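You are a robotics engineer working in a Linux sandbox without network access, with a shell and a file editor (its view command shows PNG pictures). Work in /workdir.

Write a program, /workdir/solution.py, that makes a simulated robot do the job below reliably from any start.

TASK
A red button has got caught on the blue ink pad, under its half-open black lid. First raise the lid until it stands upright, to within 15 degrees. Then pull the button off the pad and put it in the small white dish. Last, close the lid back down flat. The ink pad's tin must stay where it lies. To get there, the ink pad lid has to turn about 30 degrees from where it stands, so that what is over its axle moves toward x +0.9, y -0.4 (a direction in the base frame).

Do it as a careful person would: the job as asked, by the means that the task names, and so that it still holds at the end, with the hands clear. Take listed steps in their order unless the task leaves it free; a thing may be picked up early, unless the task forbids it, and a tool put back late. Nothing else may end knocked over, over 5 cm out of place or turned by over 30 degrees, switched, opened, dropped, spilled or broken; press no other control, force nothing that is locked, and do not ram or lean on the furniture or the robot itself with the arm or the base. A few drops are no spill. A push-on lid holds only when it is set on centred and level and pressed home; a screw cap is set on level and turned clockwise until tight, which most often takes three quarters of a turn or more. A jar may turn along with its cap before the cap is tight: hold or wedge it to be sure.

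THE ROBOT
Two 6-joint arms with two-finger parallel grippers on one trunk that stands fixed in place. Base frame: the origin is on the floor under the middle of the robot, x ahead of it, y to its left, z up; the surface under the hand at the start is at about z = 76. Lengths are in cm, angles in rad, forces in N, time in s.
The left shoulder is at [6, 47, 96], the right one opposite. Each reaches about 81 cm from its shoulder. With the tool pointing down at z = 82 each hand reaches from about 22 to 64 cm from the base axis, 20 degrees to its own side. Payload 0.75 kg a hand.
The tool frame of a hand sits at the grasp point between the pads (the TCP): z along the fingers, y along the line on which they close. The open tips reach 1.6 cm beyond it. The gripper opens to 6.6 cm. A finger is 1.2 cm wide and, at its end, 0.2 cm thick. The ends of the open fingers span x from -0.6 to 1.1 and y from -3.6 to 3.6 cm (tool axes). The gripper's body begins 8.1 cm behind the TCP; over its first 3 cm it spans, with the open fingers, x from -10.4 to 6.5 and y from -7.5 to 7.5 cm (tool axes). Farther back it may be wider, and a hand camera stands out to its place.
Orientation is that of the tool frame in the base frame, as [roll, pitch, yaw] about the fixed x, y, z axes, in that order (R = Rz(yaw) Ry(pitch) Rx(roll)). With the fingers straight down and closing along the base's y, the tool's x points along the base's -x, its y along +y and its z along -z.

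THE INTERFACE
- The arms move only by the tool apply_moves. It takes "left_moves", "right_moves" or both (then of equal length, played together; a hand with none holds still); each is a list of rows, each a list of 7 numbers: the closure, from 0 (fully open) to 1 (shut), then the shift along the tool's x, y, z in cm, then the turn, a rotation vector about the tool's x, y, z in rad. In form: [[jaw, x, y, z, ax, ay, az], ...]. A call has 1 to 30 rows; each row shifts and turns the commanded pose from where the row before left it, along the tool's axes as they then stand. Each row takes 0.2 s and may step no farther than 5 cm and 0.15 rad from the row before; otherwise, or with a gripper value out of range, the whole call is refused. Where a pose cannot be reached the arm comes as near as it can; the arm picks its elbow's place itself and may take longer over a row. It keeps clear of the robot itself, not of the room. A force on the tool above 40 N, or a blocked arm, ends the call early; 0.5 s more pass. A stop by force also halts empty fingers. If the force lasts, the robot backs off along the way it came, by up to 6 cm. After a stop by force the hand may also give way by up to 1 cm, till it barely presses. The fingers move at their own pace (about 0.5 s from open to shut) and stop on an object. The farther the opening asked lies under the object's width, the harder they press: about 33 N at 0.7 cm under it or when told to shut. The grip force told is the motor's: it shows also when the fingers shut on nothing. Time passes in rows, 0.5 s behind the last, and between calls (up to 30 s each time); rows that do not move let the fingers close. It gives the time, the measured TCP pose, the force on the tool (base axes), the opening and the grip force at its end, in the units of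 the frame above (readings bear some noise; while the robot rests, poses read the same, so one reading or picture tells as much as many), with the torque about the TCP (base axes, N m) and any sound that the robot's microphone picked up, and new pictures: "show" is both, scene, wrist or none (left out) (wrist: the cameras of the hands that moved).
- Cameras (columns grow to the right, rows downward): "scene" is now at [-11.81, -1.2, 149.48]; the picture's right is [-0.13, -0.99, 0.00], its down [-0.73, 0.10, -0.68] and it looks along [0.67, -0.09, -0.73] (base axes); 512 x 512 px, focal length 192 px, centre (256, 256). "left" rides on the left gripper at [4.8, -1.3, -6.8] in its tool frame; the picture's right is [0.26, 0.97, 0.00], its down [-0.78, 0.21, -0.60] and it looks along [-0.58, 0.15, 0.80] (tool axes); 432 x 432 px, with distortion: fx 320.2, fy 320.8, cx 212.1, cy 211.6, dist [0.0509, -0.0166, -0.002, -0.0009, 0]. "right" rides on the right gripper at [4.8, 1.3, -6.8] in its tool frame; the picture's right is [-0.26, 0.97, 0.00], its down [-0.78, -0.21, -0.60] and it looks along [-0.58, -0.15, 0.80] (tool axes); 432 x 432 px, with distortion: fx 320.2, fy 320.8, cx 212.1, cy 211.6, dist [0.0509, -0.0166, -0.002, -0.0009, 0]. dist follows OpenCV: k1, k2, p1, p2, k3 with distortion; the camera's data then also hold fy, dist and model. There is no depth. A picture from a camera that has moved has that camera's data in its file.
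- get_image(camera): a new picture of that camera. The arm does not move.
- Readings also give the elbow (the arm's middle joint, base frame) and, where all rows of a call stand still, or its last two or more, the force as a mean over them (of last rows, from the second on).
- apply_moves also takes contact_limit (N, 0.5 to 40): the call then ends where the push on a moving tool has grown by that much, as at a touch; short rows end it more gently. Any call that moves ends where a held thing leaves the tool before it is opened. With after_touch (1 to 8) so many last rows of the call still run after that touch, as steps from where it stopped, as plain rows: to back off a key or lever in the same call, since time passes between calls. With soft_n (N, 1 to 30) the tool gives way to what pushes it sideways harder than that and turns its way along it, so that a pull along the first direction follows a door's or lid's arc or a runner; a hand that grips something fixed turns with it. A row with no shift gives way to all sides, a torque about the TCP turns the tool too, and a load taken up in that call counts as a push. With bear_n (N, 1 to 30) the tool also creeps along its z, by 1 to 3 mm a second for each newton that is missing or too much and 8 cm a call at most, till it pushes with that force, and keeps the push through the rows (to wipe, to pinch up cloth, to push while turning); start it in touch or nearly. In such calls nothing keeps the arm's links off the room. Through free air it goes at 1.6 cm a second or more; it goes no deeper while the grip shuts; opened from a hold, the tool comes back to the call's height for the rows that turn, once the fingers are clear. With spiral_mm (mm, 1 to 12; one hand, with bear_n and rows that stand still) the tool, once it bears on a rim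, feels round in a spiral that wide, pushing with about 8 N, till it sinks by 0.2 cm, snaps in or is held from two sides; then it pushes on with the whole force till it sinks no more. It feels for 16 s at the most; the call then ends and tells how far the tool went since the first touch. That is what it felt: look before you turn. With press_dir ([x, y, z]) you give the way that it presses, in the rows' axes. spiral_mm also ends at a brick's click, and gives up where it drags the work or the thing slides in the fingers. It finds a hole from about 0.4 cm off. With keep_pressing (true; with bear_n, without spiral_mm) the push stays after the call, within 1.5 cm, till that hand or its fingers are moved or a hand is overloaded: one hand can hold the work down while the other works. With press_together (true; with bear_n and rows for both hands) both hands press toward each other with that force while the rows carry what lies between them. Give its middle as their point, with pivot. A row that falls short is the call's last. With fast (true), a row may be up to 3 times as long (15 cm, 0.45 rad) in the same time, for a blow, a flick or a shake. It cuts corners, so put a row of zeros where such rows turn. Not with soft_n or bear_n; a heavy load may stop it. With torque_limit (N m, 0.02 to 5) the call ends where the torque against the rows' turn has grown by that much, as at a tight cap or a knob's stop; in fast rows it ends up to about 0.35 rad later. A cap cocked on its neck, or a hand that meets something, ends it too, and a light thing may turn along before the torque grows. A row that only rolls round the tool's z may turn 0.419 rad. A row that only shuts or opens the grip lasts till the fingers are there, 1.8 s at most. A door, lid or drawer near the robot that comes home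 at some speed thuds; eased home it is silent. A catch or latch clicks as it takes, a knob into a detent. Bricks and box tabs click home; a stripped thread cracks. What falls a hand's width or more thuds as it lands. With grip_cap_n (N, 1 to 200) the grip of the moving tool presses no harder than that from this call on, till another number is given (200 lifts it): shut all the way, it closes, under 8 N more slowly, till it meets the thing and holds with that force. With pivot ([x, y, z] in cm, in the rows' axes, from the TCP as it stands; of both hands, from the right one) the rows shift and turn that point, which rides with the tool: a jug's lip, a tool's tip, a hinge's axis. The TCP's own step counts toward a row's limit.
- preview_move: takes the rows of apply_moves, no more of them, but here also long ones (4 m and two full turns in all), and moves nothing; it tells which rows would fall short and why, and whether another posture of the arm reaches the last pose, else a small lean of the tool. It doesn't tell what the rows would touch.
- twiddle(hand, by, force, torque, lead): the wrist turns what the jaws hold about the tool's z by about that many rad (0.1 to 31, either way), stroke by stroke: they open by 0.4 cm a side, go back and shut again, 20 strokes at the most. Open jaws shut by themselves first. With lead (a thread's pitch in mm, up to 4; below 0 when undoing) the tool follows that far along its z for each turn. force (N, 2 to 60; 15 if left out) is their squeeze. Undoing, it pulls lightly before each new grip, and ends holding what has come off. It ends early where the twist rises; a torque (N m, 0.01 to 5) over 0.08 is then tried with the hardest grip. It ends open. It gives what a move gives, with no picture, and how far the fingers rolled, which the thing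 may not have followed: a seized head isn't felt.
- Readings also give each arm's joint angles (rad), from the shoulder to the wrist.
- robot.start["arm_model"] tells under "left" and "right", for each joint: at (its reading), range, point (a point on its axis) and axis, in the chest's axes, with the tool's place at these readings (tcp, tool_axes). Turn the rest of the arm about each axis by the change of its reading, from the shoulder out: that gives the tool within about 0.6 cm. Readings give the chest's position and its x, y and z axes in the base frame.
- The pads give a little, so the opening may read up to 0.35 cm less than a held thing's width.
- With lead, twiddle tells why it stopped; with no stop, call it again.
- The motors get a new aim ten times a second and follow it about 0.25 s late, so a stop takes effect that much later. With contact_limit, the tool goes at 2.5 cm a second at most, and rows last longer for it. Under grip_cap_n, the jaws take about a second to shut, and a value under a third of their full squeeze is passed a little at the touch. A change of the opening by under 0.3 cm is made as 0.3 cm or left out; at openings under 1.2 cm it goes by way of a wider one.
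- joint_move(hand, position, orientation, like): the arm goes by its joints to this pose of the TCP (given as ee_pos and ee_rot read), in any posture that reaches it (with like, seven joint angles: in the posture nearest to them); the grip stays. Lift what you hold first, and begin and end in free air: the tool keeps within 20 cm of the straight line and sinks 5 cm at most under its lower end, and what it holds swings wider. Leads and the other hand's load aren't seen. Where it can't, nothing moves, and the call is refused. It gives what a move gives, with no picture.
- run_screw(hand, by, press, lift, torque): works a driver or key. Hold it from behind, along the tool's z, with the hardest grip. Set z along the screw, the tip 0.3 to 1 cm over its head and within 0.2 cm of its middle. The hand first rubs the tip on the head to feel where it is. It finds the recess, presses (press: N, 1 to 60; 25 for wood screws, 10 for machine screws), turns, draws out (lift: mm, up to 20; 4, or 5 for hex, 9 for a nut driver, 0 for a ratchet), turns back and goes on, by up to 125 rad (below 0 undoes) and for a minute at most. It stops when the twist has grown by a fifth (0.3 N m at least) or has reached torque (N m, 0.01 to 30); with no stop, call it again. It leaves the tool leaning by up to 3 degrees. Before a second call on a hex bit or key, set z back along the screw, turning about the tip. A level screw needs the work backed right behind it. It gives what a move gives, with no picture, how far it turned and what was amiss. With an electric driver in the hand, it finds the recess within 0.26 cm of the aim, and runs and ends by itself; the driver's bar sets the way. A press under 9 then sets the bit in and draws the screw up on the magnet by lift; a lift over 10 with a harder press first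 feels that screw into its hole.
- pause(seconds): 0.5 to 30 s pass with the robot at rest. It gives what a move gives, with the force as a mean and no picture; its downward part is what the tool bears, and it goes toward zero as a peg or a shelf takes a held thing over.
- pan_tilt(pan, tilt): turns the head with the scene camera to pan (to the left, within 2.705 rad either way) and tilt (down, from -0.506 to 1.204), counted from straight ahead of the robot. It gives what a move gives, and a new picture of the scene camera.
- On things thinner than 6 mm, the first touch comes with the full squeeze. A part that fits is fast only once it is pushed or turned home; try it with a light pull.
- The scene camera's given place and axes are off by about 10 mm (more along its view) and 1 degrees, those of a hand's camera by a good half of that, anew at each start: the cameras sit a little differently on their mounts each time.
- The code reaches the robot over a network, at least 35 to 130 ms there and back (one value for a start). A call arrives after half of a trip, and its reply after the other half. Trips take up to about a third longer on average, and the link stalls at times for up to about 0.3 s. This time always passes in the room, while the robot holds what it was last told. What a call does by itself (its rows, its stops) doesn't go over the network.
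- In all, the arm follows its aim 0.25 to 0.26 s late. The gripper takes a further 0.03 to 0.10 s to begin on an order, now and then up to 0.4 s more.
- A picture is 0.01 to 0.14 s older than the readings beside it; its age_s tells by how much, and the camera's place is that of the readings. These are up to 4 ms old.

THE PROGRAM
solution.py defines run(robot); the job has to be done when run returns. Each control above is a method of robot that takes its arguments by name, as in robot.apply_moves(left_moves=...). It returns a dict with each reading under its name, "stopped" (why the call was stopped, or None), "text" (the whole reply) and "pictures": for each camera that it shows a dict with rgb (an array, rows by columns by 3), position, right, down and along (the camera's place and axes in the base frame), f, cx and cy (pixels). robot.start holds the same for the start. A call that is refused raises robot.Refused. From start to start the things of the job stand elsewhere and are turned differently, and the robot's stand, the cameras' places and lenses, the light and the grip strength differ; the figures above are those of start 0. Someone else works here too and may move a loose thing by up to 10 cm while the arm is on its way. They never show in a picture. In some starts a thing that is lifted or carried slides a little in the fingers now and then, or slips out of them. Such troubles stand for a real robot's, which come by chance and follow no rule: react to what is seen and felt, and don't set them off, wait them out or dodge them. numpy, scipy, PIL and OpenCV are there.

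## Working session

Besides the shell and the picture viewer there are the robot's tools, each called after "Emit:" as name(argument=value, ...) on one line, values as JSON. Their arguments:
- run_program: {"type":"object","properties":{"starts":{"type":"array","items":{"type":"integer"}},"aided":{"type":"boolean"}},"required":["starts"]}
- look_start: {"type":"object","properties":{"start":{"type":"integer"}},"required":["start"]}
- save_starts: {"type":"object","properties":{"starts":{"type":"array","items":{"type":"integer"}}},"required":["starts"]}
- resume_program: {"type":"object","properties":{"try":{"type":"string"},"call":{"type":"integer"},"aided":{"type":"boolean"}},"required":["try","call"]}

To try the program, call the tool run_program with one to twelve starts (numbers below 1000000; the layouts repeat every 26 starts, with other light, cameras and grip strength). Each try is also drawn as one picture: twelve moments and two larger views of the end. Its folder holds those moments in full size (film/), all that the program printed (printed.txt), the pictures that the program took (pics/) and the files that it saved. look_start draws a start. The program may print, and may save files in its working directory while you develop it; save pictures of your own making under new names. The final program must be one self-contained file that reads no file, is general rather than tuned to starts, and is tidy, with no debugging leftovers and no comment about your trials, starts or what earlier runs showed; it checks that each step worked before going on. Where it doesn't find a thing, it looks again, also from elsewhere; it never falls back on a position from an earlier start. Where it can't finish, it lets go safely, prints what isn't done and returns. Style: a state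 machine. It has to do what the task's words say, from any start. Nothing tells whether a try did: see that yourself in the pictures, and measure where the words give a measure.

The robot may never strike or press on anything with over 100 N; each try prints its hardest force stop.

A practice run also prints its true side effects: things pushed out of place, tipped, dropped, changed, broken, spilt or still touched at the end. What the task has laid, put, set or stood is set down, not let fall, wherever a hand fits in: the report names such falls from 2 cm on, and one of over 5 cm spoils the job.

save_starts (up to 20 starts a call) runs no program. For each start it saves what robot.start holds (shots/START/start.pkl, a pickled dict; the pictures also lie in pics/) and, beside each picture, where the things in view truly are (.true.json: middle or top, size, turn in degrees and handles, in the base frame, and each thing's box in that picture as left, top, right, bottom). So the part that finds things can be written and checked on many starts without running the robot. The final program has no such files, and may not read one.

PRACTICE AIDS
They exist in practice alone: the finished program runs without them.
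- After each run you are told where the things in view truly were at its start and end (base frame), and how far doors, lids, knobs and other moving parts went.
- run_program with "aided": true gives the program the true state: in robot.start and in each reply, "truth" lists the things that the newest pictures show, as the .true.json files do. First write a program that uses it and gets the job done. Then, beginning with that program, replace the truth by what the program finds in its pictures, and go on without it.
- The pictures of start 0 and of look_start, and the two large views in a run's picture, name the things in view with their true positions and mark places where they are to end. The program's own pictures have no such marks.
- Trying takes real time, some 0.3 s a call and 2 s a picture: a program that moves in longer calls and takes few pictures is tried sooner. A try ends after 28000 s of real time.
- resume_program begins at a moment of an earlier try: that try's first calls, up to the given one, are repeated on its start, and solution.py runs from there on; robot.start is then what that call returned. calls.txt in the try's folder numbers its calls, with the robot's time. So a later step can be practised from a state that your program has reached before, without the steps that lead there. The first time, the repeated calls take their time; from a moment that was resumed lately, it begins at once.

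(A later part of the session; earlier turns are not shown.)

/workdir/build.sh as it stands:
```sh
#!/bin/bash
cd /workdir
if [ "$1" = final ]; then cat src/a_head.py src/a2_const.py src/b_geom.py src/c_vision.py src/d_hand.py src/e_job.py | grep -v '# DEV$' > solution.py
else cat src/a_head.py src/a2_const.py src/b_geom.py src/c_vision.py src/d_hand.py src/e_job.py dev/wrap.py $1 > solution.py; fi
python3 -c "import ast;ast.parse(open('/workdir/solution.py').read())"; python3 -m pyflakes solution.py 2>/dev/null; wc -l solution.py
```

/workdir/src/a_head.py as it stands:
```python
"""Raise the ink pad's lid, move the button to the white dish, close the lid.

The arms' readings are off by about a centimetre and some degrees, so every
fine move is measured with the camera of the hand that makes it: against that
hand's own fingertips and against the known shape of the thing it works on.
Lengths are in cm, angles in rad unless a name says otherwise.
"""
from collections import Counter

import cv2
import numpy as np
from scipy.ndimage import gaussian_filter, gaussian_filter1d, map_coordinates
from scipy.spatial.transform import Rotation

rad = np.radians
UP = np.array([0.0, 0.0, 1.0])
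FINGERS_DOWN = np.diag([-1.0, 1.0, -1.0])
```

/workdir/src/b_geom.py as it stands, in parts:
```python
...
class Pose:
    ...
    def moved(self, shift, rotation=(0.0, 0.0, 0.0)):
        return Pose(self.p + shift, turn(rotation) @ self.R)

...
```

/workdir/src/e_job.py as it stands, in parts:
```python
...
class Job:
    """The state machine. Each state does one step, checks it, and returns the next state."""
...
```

Emit:
run_program(starts=[126,132,143,137], aided=true)

```text
start 126: the program ran to its end; ended at 180 s after 105 calls; force stops 0; side effects: none; picture: runs/016_start126/film.png
truly, at the start (base frame, cm): ink pad lid middle [42.6, -11.0, 80.3], turned to 59.7 degrees (shut 0.0, open 180.0); button middle [39.7, -13.4, 77.4], turned -117.0 degrees; bead dish top [49.5, 6.3, 77.0], turned -90.0 degrees; ink pad middle [40.5, -10.0, 76.6], turned -115.0 degrees; white bead dish middle [49.5, 6.3, 77.8], turned -90.0 degrees; small findings box lid middle [60.1, -14.8, 78.1], turned 137.0 degrees; small findings box middle [60.1, -14.8, 77.3], turned 137.0 degrees; coral floss skein middle [49.5, 31.2, 76.7], turned -92.0 degrees
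truly, at the end (base frame, cm): ink pad lid middle [40.5, -10.0, 77.4], turned to -0.0 degrees (shut 0.0, open 180.0); bead dish top [49.4, 6.4, 77.0], turned -90.0 degrees; coral floss skein middle [49.5, 31.2, 76.7], turned -92.0 degrees; ink pad middle [40.6, -10.0, 76.6], turned -115.0 degrees; teal floss skein middle [51.9, 31.0, 76.7], turned -89.0 degrees; yellow floss skein middle [54.3, 30.8, 76.7], turned -90.0 degrees; floss tray middle [54.5, 31.0, 77.1], turned -90.0 degrees; white bead dish middle [49.4, 6.4, 77.8], turned -90.0 degrees; small hoop inner ring middle [55.0, 50.5, 76.5], turned -90.0 degrees; small hoop outer ring middle [55.7, 50.5, 76.5], turned -90.0 degrees; tailor's chalk middle [56.2, -49.3, 76.3], turned -55.0 degrees; small findings box lid middle [60.1, -14.8, 78.1], turned 137.0 degrees; small findings box middle [60.1, -14.8, 77.3], turned 137.0 degrees
truly, parts that move: ink pad lid turns from 0 (shut) to 180 (open) degrees: 59.7 at the start, -0 to 93.7 on the way, -0 at the end; seed bead organiser lid turns from 0 (shut) to 180 (open) degrees: -0 at the start, -0 to -0 on the way, -0 at the end; cut bead organiser lid turns from 0 (shut) to 180 (open) degrees: -0 at the start, -0 to -0 on the way, -0 at the end

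start 132: the program ran to its end; ended at 113 s after 61 calls; force stops 0; side effects: none; picture: runs/016_start132/film.png
truly, at the start (base frame, cm): ink pad lid middle [42.6, -6.0, 80.3], turned to 59.7 degrees (shut 0.0, open 180.0); button middle [40.8, -3.8, 77.4], turned 101.0 degrees; bead dish top [49.5, 11.3, 77.0], turned -90.0 degrees; ink pad middle [40.5, -5.0, 76.6], turned -115.0 degrees; white bead dish middle [49.5, 11.3, 77.8], turned -90.0 degrees; small findings box lid middle [60.1, -9.8, 78.1], turned 137.0 degrees; small findings box middle [60.1, -9.8, 77.3], turned 137.0 degrees; coral floss skein middle [49.5, 36.2, 76.7], turned -92.0 degrees; teal floss skein middle [51.9, 36.0, 76.7], turned -89.0 degrees; yellow floss skein middle [54.3, 35.8, 76.7], turned -90.0 degrees; cut bead organiser lid middle [69.7, -22.3, 78.6], turned to -0.0 degrees (shut 0.0, open 180.0); floss tray middle [54.5, 36.0, 77.1], turned -90.0 degrees; tailor's chalk middle [56.2, -44.3, 76.3], turned -55.0 degrees; black felt sheet middle [67.4, -9.8, 76.4], turned -90.0 degrees; cut bead organiser middle [69.8, -22.2, 77.5], turned 137.0 degrees; seed bead organiser lid middle [67.8, -1.0, 78.6], turned to -0.0 degrees (shut 0.0, open 180.0)
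truly, at the end (base frame, cm): ink pad lid middle [40.5, -5.4, 77.4], turned to -0.0 degrees (shut 0.0, open 180.0); button middle [48.8, 11.2, 77.2], turned 86.0 degrees; bead dish top [49.5, 11.3, 77.0], turned -90.0 degrees; coral floss skein middle [49.5, 36.2, 76.7], turned -92.0 degrees; teal floss skein middle [51.9, 36.0, 76.7], turned -89.0 degrees; yellow floss skein middle [54.3, 35.8, 76.7], turned -90.0 degrees; floss tray middle [54.5, 36.0, 77.1], turned -90.0 degrees; ink pad middle [40.6, -5.4, 76.6], turned -115.0 degrees; white bead dish middle [49.5, 11.3, 77.8], turned -90.0 degrees; tailor's chalk middle [56.2, -44.3, 76.3], turned -55.0 degrees; small findings box lid middle [60.1, -9.8, 78.1], turned 137.0 degrees
truly, parts that move: ink pad lid turns from 0 (shut) to 180 (open) degrees: 59.7 at the start, -0 to 95 on the way, -0 at the end; cut bead organiser lid turns from 0 (shut) to 180 (open) degrees: -0 at the start, -0 to -0 on the way, -0 at the end; seed bead organiser lid turns from 0 (shut) to 180 (open) degrees: -0 at the start, -0 to -0 on the way, -0 at the end

start 143: the program ran to its end; ended at 184 s after 109 calls; force stops 0; side effects: none; picture: runs/016_start143/film.png
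truly, at the start (base frame, cm): ink pad lid middle [42.6, -6.0, 80.3], turned to 59.7 degrees (shut 0.0, open 180.0); button middle [42.1, -2.9, 77.4], turned -139.0 degrees; bead dish top [49.5, 11.3, 77.0], turned -90.0 degrees; ink pad middle [40.5, -5.0, 76.6], turned -115.0 degrees; white bead dish middle [49.5, 11.3, 77.8], turned -90.0 degrees; small findings box lid middle [60.1, -9.8, 78.1], turned 137.0 degrees; small findings box middle [60.1, -9.8, 77.3], turned 137.0 degrees; coral floss skein middle [49.5, 36.2, 76.7], turned -92.0 degrees; teal floss skein middle [51.9, 36.0, 76.7], turned -89.0 degrees; yellow floss skein middle [54.3, 35.8, 76.7], turned -90.0 degrees; floss tray middle [54.5, 36.0, 77.1], turned -90.0 degrees; black felt sheet middle [67.4, -9.8, 76.4], turned -90.0 degrees; seed bead organiser lid middle [67.8, -1.0, 78.6], turned to -0.0 degrees (shut 0.0, open 180.0)
truly, at the end (base frame, cm): ink pad lid middle [40.6, -4.9, 77.4], turned to -0.0 degrees (shut 0.0, open 180.0); button middle [49.4, 11.7, 77.2], turned -87.0 degrees; bead dish top [49.3, 11.2, 77.0], turned -89.0 degrees; coral floss skein middle [49.5, 36.2, 76.7], turned -92.0 degrees; teal floss skein middle [51.9, 36.0, 76.7], turned -89.0 degrees; yellow floss skein middle [54.3, 35.8, 76.7], turned -90.0 degrees; floss tray middle [54.5, 36.0, 77.1], turned -90.0 degrees; white bead dish middle [49.3, 11.2, 77.8], turned -89.0 degrees; ink pad middle [40.6, -4.9, 76.6], turned -115.0 degrees; tailor's chalk middle [56.2, -44.3, 76.3], turned -55.0 degrees; small findings box lid middle [60.1, -9.8, 78.1], turned 137.0 degrees
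truly, parts that move: ink pad lid turns from 0 (shut) to 180 (open) degrees: 59.7 at the start, -0 to 95.3 on the way, -0 at the end; seed bead organiser lid turns from 0 (shut) to 180 (open) degrees: -0 at the start, -0 to -0 on the way, -0 at the end; cut bead organiser lid turns from 0 (shut) to 180 (open) degrees: -0 at the start, -0 to -0 on the way, -0 at the end

start 137: the program ran to its end; ended at 164 s after 100 calls; force stops 0; side effects: none; picture: runs/016_start137/film.png
truly, at the start (base frame, cm): ink pad lid middle [42.6, -16.0, 80.3], turned to 59.7 degrees (shut 0.0, open 180.0); button middle [38.5, -17.2, 77.4], turned 154.0 degrees; bead dish top [49.5, 1.3, 77.0], turned -90.0 degrees; white bead dish middle [49.5, 1.3, 77.8], turned -90.0 degrees; ink pad middle [40.5, -15.0, 76.6], turned -115.0 degrees; coral floss skein middle [49.5, 26.2, 76.7], turned -92.0 degrees; teal floss skein middle [51.9, 26.0, 76.7], turned -89.0 degrees; yellow floss skein middle [54.3, 25.8, 76.7], turned -90.0 degrees; floss tray middle [54.5, 26.0, 77.1], turned -90.0 degrees; small findings box lid middle [60.1, -19.9, 78.1], turned 137.0 degrees; small findings box middle [60.1, -19.9, 77.3], turned 137.0 degrees
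truly, at the end (base frame, cm): ink pad lid middle [40.3, -15.3, 77.4], turned to -0.0 degrees (shut 0.0, open 180.0); bead dish top [49.5, 1.3, 77.0], turned -90.0 degrees; coral floss skein middle [49.5, 26.2, 76.7], turned -92.0 degrees; teal floss skein middle [51.9, 26.0, 76.7], turned -89.0 degrees; yellow floss skein middle [54.3, 25.8, 76.7], turned -90.0 degrees; floss tray middle [54.5, 26.0, 77.1], turned -90.0 degrees; small hoop inner ring middle [55.0, 45.5, 76.5], turned -90.0 degrees; small hoop outer ring middle [55.7, 45.5, 76.5], turned -90.0 degrees; small findings box lid middle [60.1, -19.9, 78.1], turned 137.0 degrees; small findings box middle [60.1, -19.9, 77.3], turned 137.0 degrees; tailor's chalk middle [56.2, -54.4, 76.3], turned -55.0 degrees; white bead dish middle [49.5, 1.3, 77.8], turned -90.0 degrees; small hoop thumbscrew middle [61.1, 46.5, 76.5], turned to 0.0 degrees (shut 0.0, open 1440.0)
truly, parts that move: ink pad lid turns from 0 (shut) to 180 (open) degrees: 59.7 at the start, -0 to 93.6 on the way, -0 at the end; small hoop thumbscrew turns from 0 (shut) to 1440 (open) degrees: 0 at the start, 0 to 0 on the way, 0 at the end; seed bead organiser lid turns from 0 (shut) to 180 (open) degrees: -0 at the start, -0 to -0 on the way, -0 at the end; cut bead organiser lid turns from 0 (shut) to 180 (open) degrees: -0 at the start, -0 to -0 on the way, -0 at the end
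```

```bash
cd /workdir && python3 dev/sum.py 016; for s in 126 132 143 137; do echo "-- $s"; sed -n '/INJECT/,/== close_lid/p' runs/016_start$s/printed.txt | grep "truth button\|option\|^==\|LOW\|truth white" | awk '/truth button/{l=$0;next} {if(l){print l;l=""}; print}' | cut -c1-150; done
```

```text
126: .. grasp carry recover find_button grasp carry set_down find_button .. | y-10 tin 0.0/0.1 lid 93.4/93.7/-0.0 dish 0.1 btn [ 0.3  0.1 -0.6] pics 23
      r 3.0 dz 0.03 [ 0.04  0.14 -0.09] 2.06
      r 21.0 dz 0.11 [ 0.49 -0.13  0.18] 2.04
132: .. grasp carry recover find_button .. | y-5 tin 0.1/0.4 lid 94.4/95.0/-0.0 dish 0.0 btn [-0.7 -0.1 -0.6] pics 15
      l 21.0 dz 0.00 [ 0.23 -0.19  0.14] 2.05
137: .. grasp carry recover find_button grasp carry set_down find_button .. | y-15 tin 0.0/0.3 lid 93.1/93.6/-0.0 dish 0.0 btn [ 0.3  0.3 -0.6] pics 23
      r 0.0 dz 0.16 [ 0.19 -0.1  -0.03] 2.05
      r 0.0 dz -0.02 [ 0.    0.01 -0.13] 2.05
143: .. grasp carry recover find_button grasp carry set_down find_button .. | y-5 tin 0.1/0.1 lid 95.1/95.3/-0.0 dish 0.2 btn [ 0.1  0.5 -0.6] pics 27
      l 18.0 dz 0.00 [0.28 0.03 0.01] 2.06
      l 3.0 dz -0.05 [ 0.17  0.05 -0.14] 2.06
-- 126
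   ## truth button [45.5, 0.1, 76.2] -52.0 0 None
== recover
== find_button
== grasp
      option left 0.94 0.16 (10, 42, np.float64(1.4936155026361675))
      option right 0.47 0.63 (19, 21, np.float64(1.0477149665650298))
      LOW right lean 21.0 touch [45.84  0.24 76.47] tip [45.88  0.34 76.58] button in tip frame [ 0.49 -0.13  0.18]
   ## truth button [45.5, 0.1, 80.2] -55.0 0 None
== carry
   ## truth button [48.6, 2.3, 81.5] -10.0 16 None
== set_down
   ## truth button [49.7, 6.5, 77.2] -10.0 0 None
   ## truth white bead dish [49.4, 6.4, 77.8] -90.0 0 None
== find_button
== close_lid
-- 132
   ## truth button [48.8, 11.2, 77.2] 86.0 0 None
== recover
== find_button
== close_lid
-- 143
   ## truth button [44.6, 5.6, 76.2] -150.0 0 None
== recover
== find_button
== grasp
      option left 0.26 0.0 (-106, 3, np.float64(1.0663023057198968))
      option right 0.58 inf (39, 30, np.float64(1.4611516956350297))
      LOW left lean 3.0 touch [44.69  5.92 76.33] tip [44.66  5.87 76.28] button in tip frame [ 0.17  0.05 -0.14]
   ## truth button [44.1, 5.7, 80.0] -151.0 1 None
== carry
   ## truth button [47.5, 13.7, 82.1] -87.0 2 None
== set_down
   ## truth button [49.4, 11.7, 77.2] -87.0 0 None
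   ## truth white bead dish [49.3, 11.2, 77.8] -89.0 0 None
== find_button
== close_lid
-- 137
   ## truth button [43.9, -5.9, 76.2] 44.0 180 None
== recover
== find_button
== grasp
      option left 0.52 0.37 (-40, 27, np.float64(1.544556064317689))
      option right 0.0 0.52 (47, 0, np.float64(1.3780010966054859))
      LOW right lean 0.0 touch [44.03 -6.55 76.41] tip [44.03 -6.6  76.39] button in tip frame [ 0.    0.01 -0.13]
   ## truth button [43.6, -5.9, 80.3] 46.0 178 None
== carry
   ## truth button [46.5, -0.1, 82.0] 32.0 152 None
== set_down
   ## truth button [49.8, 1.6, 77.2] 32.0 180 None
== find_button
== close_lid
```

```bash
cd /workdir && cat > dev/inj_misc.py <<'E'

_carry, _choose_release, _push = Job.carry, Job.choose_release, Job.push_lid
def kind(self): return int(round(self.pad.p[1] / 5))
def carry(self):
    if not getattr(self, "shifted", False):
        self.shifted = True
        if kind(self) == -3: self.dish = self.dish + [-9, 4, 0]; print("INJECT dish shift")
        if kind(self) == 0: self.dish = self.dish + [7, 7, 0]; print("INJECT dish shift")
    return _carry(self)
def choose_release(self, hand, point):
    if getattr(self, "shifted", False) and kind(self) == -2 and hand.side == "right" and point[0] > 45: return np.inf, None
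    return _choose_release(self, hand, point)
def push_lid(self, hand, angle):
    if not getattr(self, "padshift", False) and kind(self) == 0:
        self.padshift = True; self.pad = self.pad.moved([-5, -5, 0]); print("INJECT pad shift")
    return _push(self, hand, angle)
Job.carry, Job.choose_release, Job.push_lid = carry, choose_release, push_lid
E
./build.sh dev/inj_misc.py
```

```text
1283 solution.py
```

Emit:
run_program(starts=[129,140,145], aided=true)

```text
start 129: the program ran to its end; ended at 192 s after 114 calls; force stops 0; side effects: none; picture: runs/017_start129/film.png
truly, at the start (base frame, cm): ink pad lid middle [42.6, -11.0, 80.3], turned to 59.7 degrees (shut 0.0, open 180.0); button middle [41.0, -10.6, 77.4], turned 4.0 degrees; bead dish top [49.5, 6.3, 77.0], turned -90.0 degrees; ink pad middle [40.5, -10.0, 76.6], turned -115.0 degrees; white bead dish middle [49.5, 6.3, 77.8], turned -90.0 degrees; small findings box lid middle [60.1, -14.8, 78.1], turned 137.0 degrees; small findings box middle [60.1, -14.8, 77.3], turned 137.0 degrees; coral floss skein middle [49.5, 31.2, 76.7], turned -92.0 degrees; teal floss skein middle [51.9, 31.0, 76.7], turned -89.0 degrees; yellow floss skein middle [54.3, 30.8, 76.7], turned -90.0 degrees; floss tray middle [54.5, 31.0, 77.1], turned -90.0 degrees; cut bead organiser lid middle [69.7, -27.3, 78.6], turned to -0.0 degrees (shut 0.0, open 180.0); black felt sheet middle [67.4, -14.8, 76.4], turned -90.0 degrees; cut bead organiser middle [69.8, -27.2, 77.5], turned 137.0 degrees; tailor's chalk middle [56.2, -49.3, 76.3], turned -55.0 degrees; seed bead organiser lid middle [67.8, -6.0, 78.6], turned to -0.0 degrees (shut 0.0, open 180.0)
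truly, at the end (base frame, cm): ink pad lid middle [40.4, -10.3, 77.4], turned to -0.0 degrees (shut 0.0, open 180.0); button middle [49.5, 6.4, 77.2], turned 95.0 degrees; bead dish top [49.6, 6.4, 77.0], turned -90.0 degrees; coral floss skein middle [49.5, 31.2, 76.7], turned -92.0 degrees; ink pad middle [40.4, -10.3, 76.6], turned -115.0 degrees; teal floss skein middle [51.9, 31.0, 76.7], turned -89.0 degrees; yellow floss skein middle [54.3, 30.8, 76.7], turned -90.0 degrees; floss tray middle [54.5, 31.0, 77.1], turned -90.0 degrees; white bead dish middle [49.6, 6.4, 77.8], turned -90.0 degrees; small hoop outer ring middle [55.7, 50.5, 76.5], turned -90.0 degrees; tailor's chalk middle [56.2, -49.3, 76.3], turned -55.0 degrees; small findings box lid middle [60.1, -14.8, 78.1], turned 137.0 degrees; small findings box middle [60.1, -14.8, 77.3], turned 137.0 degrees
truly, parts that move: ink pad lid turns from 0 (shut) to 180 (open) degrees: 59.7 at the start, -0 to 93.5 on the way, -0 at the end; cut bead organiser lid turns from 0 (shut) to 180 (open) degrees: -0 at the start, -0 to -0 on the way, -0 at the end; seed bead organiser lid turns from 0 (shut) to 180 (open) degrees: -0 at the start, -0 to -0 on the way, -0 at the end

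start 140: the program ran to its end; ended at 130 s after 70 calls; force stops 0; side effects: none; picture: runs/017_start140/film.png
truly, at the start (base frame, cm): ink pad lid middle [42.6, -16.0, 80.3], turned to 59.7 degrees (shut 0.0, open 180.0); button middle [39.5, -15.8, 77.4], turned 110.0 degrees; bead dish top [49.5, 1.3, 77.0], turned -90.0 degrees; white bead dish middle [49.5, 1.3, 77.8], turned -90.0 degrees; ink pad middle [40.5, -15.0, 76.6], turned -115.0 degrees; coral floss skein middle [49.5, 26.2, 76.7], turned -92.0 degrees; teal floss skein middle [51.9, 26.0, 76.7], turned -89.0 degrees; yellow floss skein middle [54.3, 25.8, 76.7], turned -90.0 degrees; floss tray middle [54.5, 26.0, 77.1], turned -90.0 degrees
truly, at the end (base frame, cm): ink pad lid middle [40.4, -15.1, 77.4], turned to -0.0 degrees (shut 0.0, open 180.0); bead dish top [49.5, 1.3, 77.0], turned -90.0 degrees; ink pad middle [40.5, -15.1, 76.6], turned -115.0 degrees; coral floss skein middle [49.5, 26.2, 76.7], turned -92.0 degrees; teal floss skein middle [51.9, 26.0, 76.7], turned -89.0 degrees; yellow floss skein middle [54.3, 25.8, 76.7], turned -90.0 degrees; floss tray middle [54.5, 26.0, 77.1], turned -90.0 degrees; small hoop inner ring middle [55.0, 45.5, 76.5], turned -90.0 degrees; small hoop outer ring middle [55.7, 45.5, 76.5], turned -90.0 degrees; small findings box lid middle [60.1, -19.8, 78.1], turned 137.0 degrees; small findings box middle [60.1, -19.8, 77.3], turned 137.0 degrees; tailor's chalk middle [56.2, -54.3, 76.3], turned -55.0 degrees; small hoop thumbscrew middle [61.1, 46.5, 76.5], turned to 0.0 degrees (shut 0.0, open 1440.0); white bead dish middle [49.5, 1.3, 77.8], turned -90.0 degrees
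truly, parts that move: ink pad lid turns from 0 (shut) to 180 (open) degrees: 59.7 at the start, -0 to 92.8 on the way, -0 at the end; small hoop thumbscrew turns from 0 (shut) to 1440 (open) degrees: 0 at the start, 0 to 0 on the way, 0 at the end; seed bead organiser lid turns from 0 (shut) to 180 (open) degrees: -0 at the start, -0 to -0 on the way, -0 at the end; cut bead organiser lid turns from 0 (shut) to 180 (open) degrees: -0 at the start, -0 to -0 on the way, -0 at the end

start 145: the program ran to its end; ended at 155 s after 82 calls; force stops 0; side effects: none; picture: runs/017_start145/film.png
truly, at the start (base frame, cm): ink pad lid middle [42.6, -1.0, 80.3], turned to 59.7 degrees (shut 0.0, open 180.0); button middle [40.6, 0.1, 77.4], turned -6.0 degrees; bead dish top [49.5, 16.3, 77.0], turned -90.0 degrees; ink pad middle [40.5, 0.0, 76.6], turned -115.0 degrees; white bead dish middle [49.5, 16.3, 77.8], turned -90.0 degrees; small findings box lid middle [60.1, -4.8, 78.1], turned 137.0 degrees; small findings box middle [60.1, -4.8, 77.3], turned 137.0 degrees; coral floss skein middle [49.5, 41.2, 76.7], turned -92.0 degrees; teal floss skein middle [51.9, 41.0, 76.7], turned -89.0 degrees; black felt sheet middle [67.4, -4.8, 76.4], turned -90.0 degrees; seed bead organiser lid middle [67.8, 4.0, 78.6], turned to -0.0 degrees (shut 0.0, open 180.0); yellow floss skein middle [54.3, 40.8, 76.7], turned -90.0 degrees; floss tray middle [54.5, 41.0, 77.1], turned -90.0 degrees; seed bead organiser middle [67.9, 4.0, 77.5], turned 47.0 degrees
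truly, at the end (base frame, cm): ink pad lid middle [40.4, -0.3, 77.4], turned to -0.0 degrees (shut 0.0, open 180.0); bead dish top [49.8, 16.5, 77.0], turned -90.0 degrees; coral floss skein middle [49.5, 41.2, 76.7], turned -92.0 degrees; white bead dish middle [49.8, 16.5, 77.8], turned -90.0 degrees; teal floss skein middle [51.9, 41.0, 76.7], turned -89.0 degrees; yellow floss skein middle [54.3, 40.8, 76.7], turned -90.0 degrees; floss tray middle [54.5, 41.0, 77.1], turned -90.0 degrees; tailor's chalk middle [56.2, -39.3, 76.3], turned -55.0 degrees; ink pad middle [40.4, -0.3, 76.6], turned -115.0 degrees
truly, parts that move: ink pad lid turns from 0 (shut) to 180 (open) degrees: 59.7 at the start, -0 to 98 on the way, -0 at the end; seed bead organiser lid turns from 0 (shut) to 180 (open) degrees: -0 at the start, -0 to -0 on the way, -0 at the end; cut bead organiser lid turns from 0 (shut) to 180 (open) degrees: -0 at the start, -0 to -0 on the way, -0 at the end
```

```bash
cd /workdir && python3 dev/sum.py 017; for s in 129 140 145; do echo "-- $s"; sed -n '/INJECT\|== hand_on/,/== close_lid/p' runs/017_start$s/printed.txt | grep "truth button\|INJECT\|^==\|dish fit\|truth white\|in place" | awk '/truth button/{l=$0;next} {if(l){print l;l=""}; print}' | cut -c1-150 | tr '\n' ';' | sed 's/  */ /g'; echo; done; sed -n '/== carry/,/== find_button/p' runs/017_start145/printed.txt | grep -v "truth button" | cut -c1-170
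```

```text
129: .. grasp carry hand_on find_button grasp carry set_down find_button .. | y-10 tin 0.0/0.3 lid 93.3/93.5/-0.0 dish 0.1 btn [-0.1  0.  -0.6] pics 23
      r 6.0 dz 0.17 [0.12 0.06 0.09] 2.05
      l 0.0 dz 0.05 [-0.11  0.02 -0.12] 2.09
140: .. grasp carry carry set_down find_button .. | y-15 tin 0.0/0.1 lid 92.6/92.8/-0.0 dish 0.0 btn [ 0.2  0.3 -0.6] pics 17
      r 0.0 dz 0.04 [ 0.08 -0.01 -0.15] 2.05
145: calibrate find_pad raise_lid raise_lid raise_lid find_dish grasp carry find_dish carry set_down find_button .. | y0 tin 0.0/0.3 lid 97.7/98.0/-0.0 dish 0.4 btn [-0.8  0.2 -0.6] pics 21
      l 9.0 dz -0.02 [ 0.23  0.03 -0.08] 2.07
-- 129
== hand_on; ## truth button [30.1, -0.4, 76.2] 85.0 0 None;== find_button; dish fit 0.3 14 [27.19 7.65 79.55] [-0.26 0.26];== grasp; ## truth button [29.9, -0.6, 80.3] 85.0 0 None;== carry; ## truth button [48.3, 9.9, 82.2] 95.0 10 None; dish fit 0.91 51 [49.21 5.84 79.18] [0.96 0.31];== set_down; ## truth button [49.5, 6.4, 77.2] 95.0 0 None; ## truth white bead dish [49.6, 6.4, 77.8] -90.0 0 None;== find_button; dish fit 0.97 87 [49.29 5.89 79.19] [1.34 0.14];== close_lid;
-- 140
INJECT dish shift; ## truth button [39.4, 3.3, 81.8] 178.0 21 None; dish fit 1.0 21 [49.96 0.48 78.95] [-0.37 -1. ]; dish fit 1.0 20 [49.21 0.49 79.45] [0.56 0.62]; dish fit 1.0 20 [49.88 0.44 79. ] [-0.61 -0.73]; dish fit 1.0 19 [49.44 0.45 79.29] [-0.02 0.2 ]; dish fit 1.0 19 [49.19 0.41 79.45] [-0.01 0.88]; ## truth button [36.8, 0.3, 85.0] 178.0 21 None; dish fit 1.0 41 [50.06 0.36 78.88] [-1.01 -0.51];== carry; ## truth button [48.5, -1.9, 82.0] -173.0 27 None; dish fit 0.68 42 [49.9 1.16 79.02] [0.1 0.42];== set_down; ## truth button [49.7, 1.6, 77.2] -170.0 0 None;== find_button; dish fit 0.66 59 [49.62 0.77 79.71] [0.22 2.76];== close_lid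;
-- 145
INJECT pad shift; in place? 0.25;== raise_lid; in place? 0.9014084507042254;== raise_lid;== find_dish;== grasp; ## truth button [40.6, 0.2, 80.5] -4.0 1 None;== carry;INJECT dish shift; ## truth button [54.7, 25.1, 81.9] -12.0 3 None; dish fit 0.48 20 [62.84 23.52 79.02] [-0.52 -0.51]; dish fit 0.43 20 [61.59 23.51 78.75] [-1.02 -0.06]; ## truth button [51.7, 27.8, 85.3] -13.0 3 None; dish fit 1.0 22 [47.73 17.33 79.54] [-0.4 -0.61]; dish fit 0.91 21 [47.88 16.99 78.99] [-0.51 -1.19]; dish fit 0.56 24 [62.53 22.79 77.94] [0.31 1.65]; dish fit 0.56 20 [60.67 23.85 79.22] [-1.11 0.35]; dish fit 0.51 23 [61.86 25.22 78.75] [0.23 0.43];== find_dish; ## truth button [25.7, 31.0, 81.3] -10.0 6 None;== carry; ## truth button [47.9, 19.1, 81.0] -17.0 2 None; dish fit 1.0 54 [49.18 15.86 79.12] [1.32 1.32];== set_down; ## truth button [49.0, 16.6, 77.2] -16.0 0 None; ## truth white bead dish [49.7, 16.5, 77.8] -90.0 0 None; ## truth button [49.0, 16.7, 77.2] -16.0 0 None; ## truth white bead dish [49.8, 16.5, 77.8] -90.0 0 None;== find_button; dish fit 0.93 84 [49.06 15.81 78.92] [1.62 0.82];== close_lid;
== carry
INJECT dish shift
      route 0 [3.5 3.6 3.8 4.  5.1 6.9 5.8 4.  2.3 2.4 2.5 2.6]
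        l 26 at [54.86 24.66 81.88] err [-0.13 -0.14  0.08] [-0.6 -0.   0.4] lag [  4 -11  15   6  -8  10] ways [-1  1 -1  1  1 -1] open 2.07 F [-16   7   2]
    pic 14 call 49 left t None
      dish fit 0.48 20 [62.84 23.52 79.02] [-0.52 -0.51]
      dish fit 0.43 20 [61.59 23.51 78.75] [-1.02 -0.06]
        l  5 at [51.94 27.39 85.2 ] err [0.04 0.05 0.1 ] [ 0.2 -0.1 -0.5] lag [ 4 34 -7  6 -4  2] ways [-1 -1  1 -1  1 -1] open 2.07 F [16 -8 -7]
    pic 15 call 51 left t None
      dish fit 1.0 22 [47.73 17.33 79.54] [-0.4  -0.61]
      dish fit 0.91 21 [47.88 16.99 78.99] [-0.51 -1.19]
      dish fit 0.56 24 [62.53 22.79 77.94] [0.31 1.65]
      dish fit 0.56 20 [60.67 23.85 79.22] [-1.11  0.35]
      dish fit 0.51 23 [61.86 25.22 78.75] [0.23 0.43]
== find_dish
      route 0 [20.4 19.6 19.1 18.8 18.8 19.1 19.6 20.  20.  20.3 20.8 21.6]
        l 24 at [26.19 30.71 81.17] err [ 0.19 -0.29  0.47] [-0.8 -1.2 -0.1] lag [ 4 14 -4  0 -2  8] ways [ 1 -1  1 -1 -1  1] open 2.07 F [11 -9 -7]
    pic 16 call 53 scene t 96.6
      dish [49.8  15.83 79.1 ] 0.3814675402164044
== carry
      route 0 [12.9 12.2 12.3 12.3 11.5  9.7  8.   6.3  4.4  2.6  2.6  2.6]
        l 23 at [48.11 18.59 80.88] err [-0.15  0.25 -0.92] [ 0.5  1.3 -0.1] lag [  5 -11   9   4  -3   3] ways [-1  1 -1  1  1 -1] open 2.07 F [-16  11   2]
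    pic 17 call 55 left t None
      dish fit 1.0 54 [49.18 15.86 79.12] [1.32 1.32]
== set_down
        l  3 at [49.16 15.88 80.83] err [-0.01  0.03 -0.09] [ 0.1 -0.  -0.2] lag [ 0 -9 10  7 -4 -5] ways [ 1  1 -1 -1  1  1] open 2.07 F [-17  13   2]
        l  9 at [49.07 15.94 77.59] err [-0.11  0.08 -0.11] [ 0.1  0.3 -0.2] lag [  2  -9  -8  10   8 -10] ways [ 0  1  1 -1 -1  1] open 2.07 F [ 2 -1  7]
        sink 0.14 behind 0.01 at [49.07 15.95 77.45] to 77.25 F [ 4 -3  6]
        sink 0.16 behind 0.00 at [49.05 15.93 77.29] to 77.25 F [ 3 -3  5]
        sink 0.08 behind 0.07 at [49.04 15.96 77.21] to 77.25 F [-1  1  8]
        sink 0.02 behind 0.20 at [49.05 15.94 77.19] to 77.25 F [-1  1  8]
   ## truth white bead dish [49.7, 16.5, 77.8] -90.0 0 None
   ## truth white bead dish [49.8, 16.5, 77.8] -90.0 0 None
        l 11 at [49.19 15.79 81.3 ] err [ 0.15 -0.02  0.11] [ 0.1 -0.3  0.3] lag [ 3 37  7 -3 -2  9] ways [ 0 -1 -1  1  1 -1] open 3.04 F [ -1   1 -10]
== find_button
```

```bash
cd /workdir && ./build.sh && cat > dev/margins.py <<'E'
import sys,re,glob,numpy as np
for d in sorted(glob.glob(f'/workdir/runs/{sys.argv[1]}_*'),key=lambda d:int(d.split('start')[-1])):
    t=open(d+'/printed.txt').read()
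    g=lambda p:[float(x) for x in re.findall(p,t)] or [np.nan]
    F=max(np.linalg.norm(np.array(k.split(),float)) for k in re.findall(r'F \[([-\d\s]+)\]',t))
    first=[float(x) for x in re.findall(r'pic \d+ call \d+ \w+ t None\n\s+dish fit (\S+)',t)+re.findall(r'button fit .*\n\s+dish fit (\S+)',t)]
    print(d.split('start')[-1],'fing %.2f'%min(g(r'fingers \[.*?\] (\S+)')),'pad %.2f'%min(g(r'pad fit (\S+)')),'place %.2f'%min(g(r'in place\? (\S+)')),'scene dish %.2f'%min(g(r'  dish \[.*?\] (\S+)')),'btn %.2f'%min(g(r'button fit (\S+)')),'dish',first,'F %.0f'%F)
E
```

```text
1266 solution.py
```

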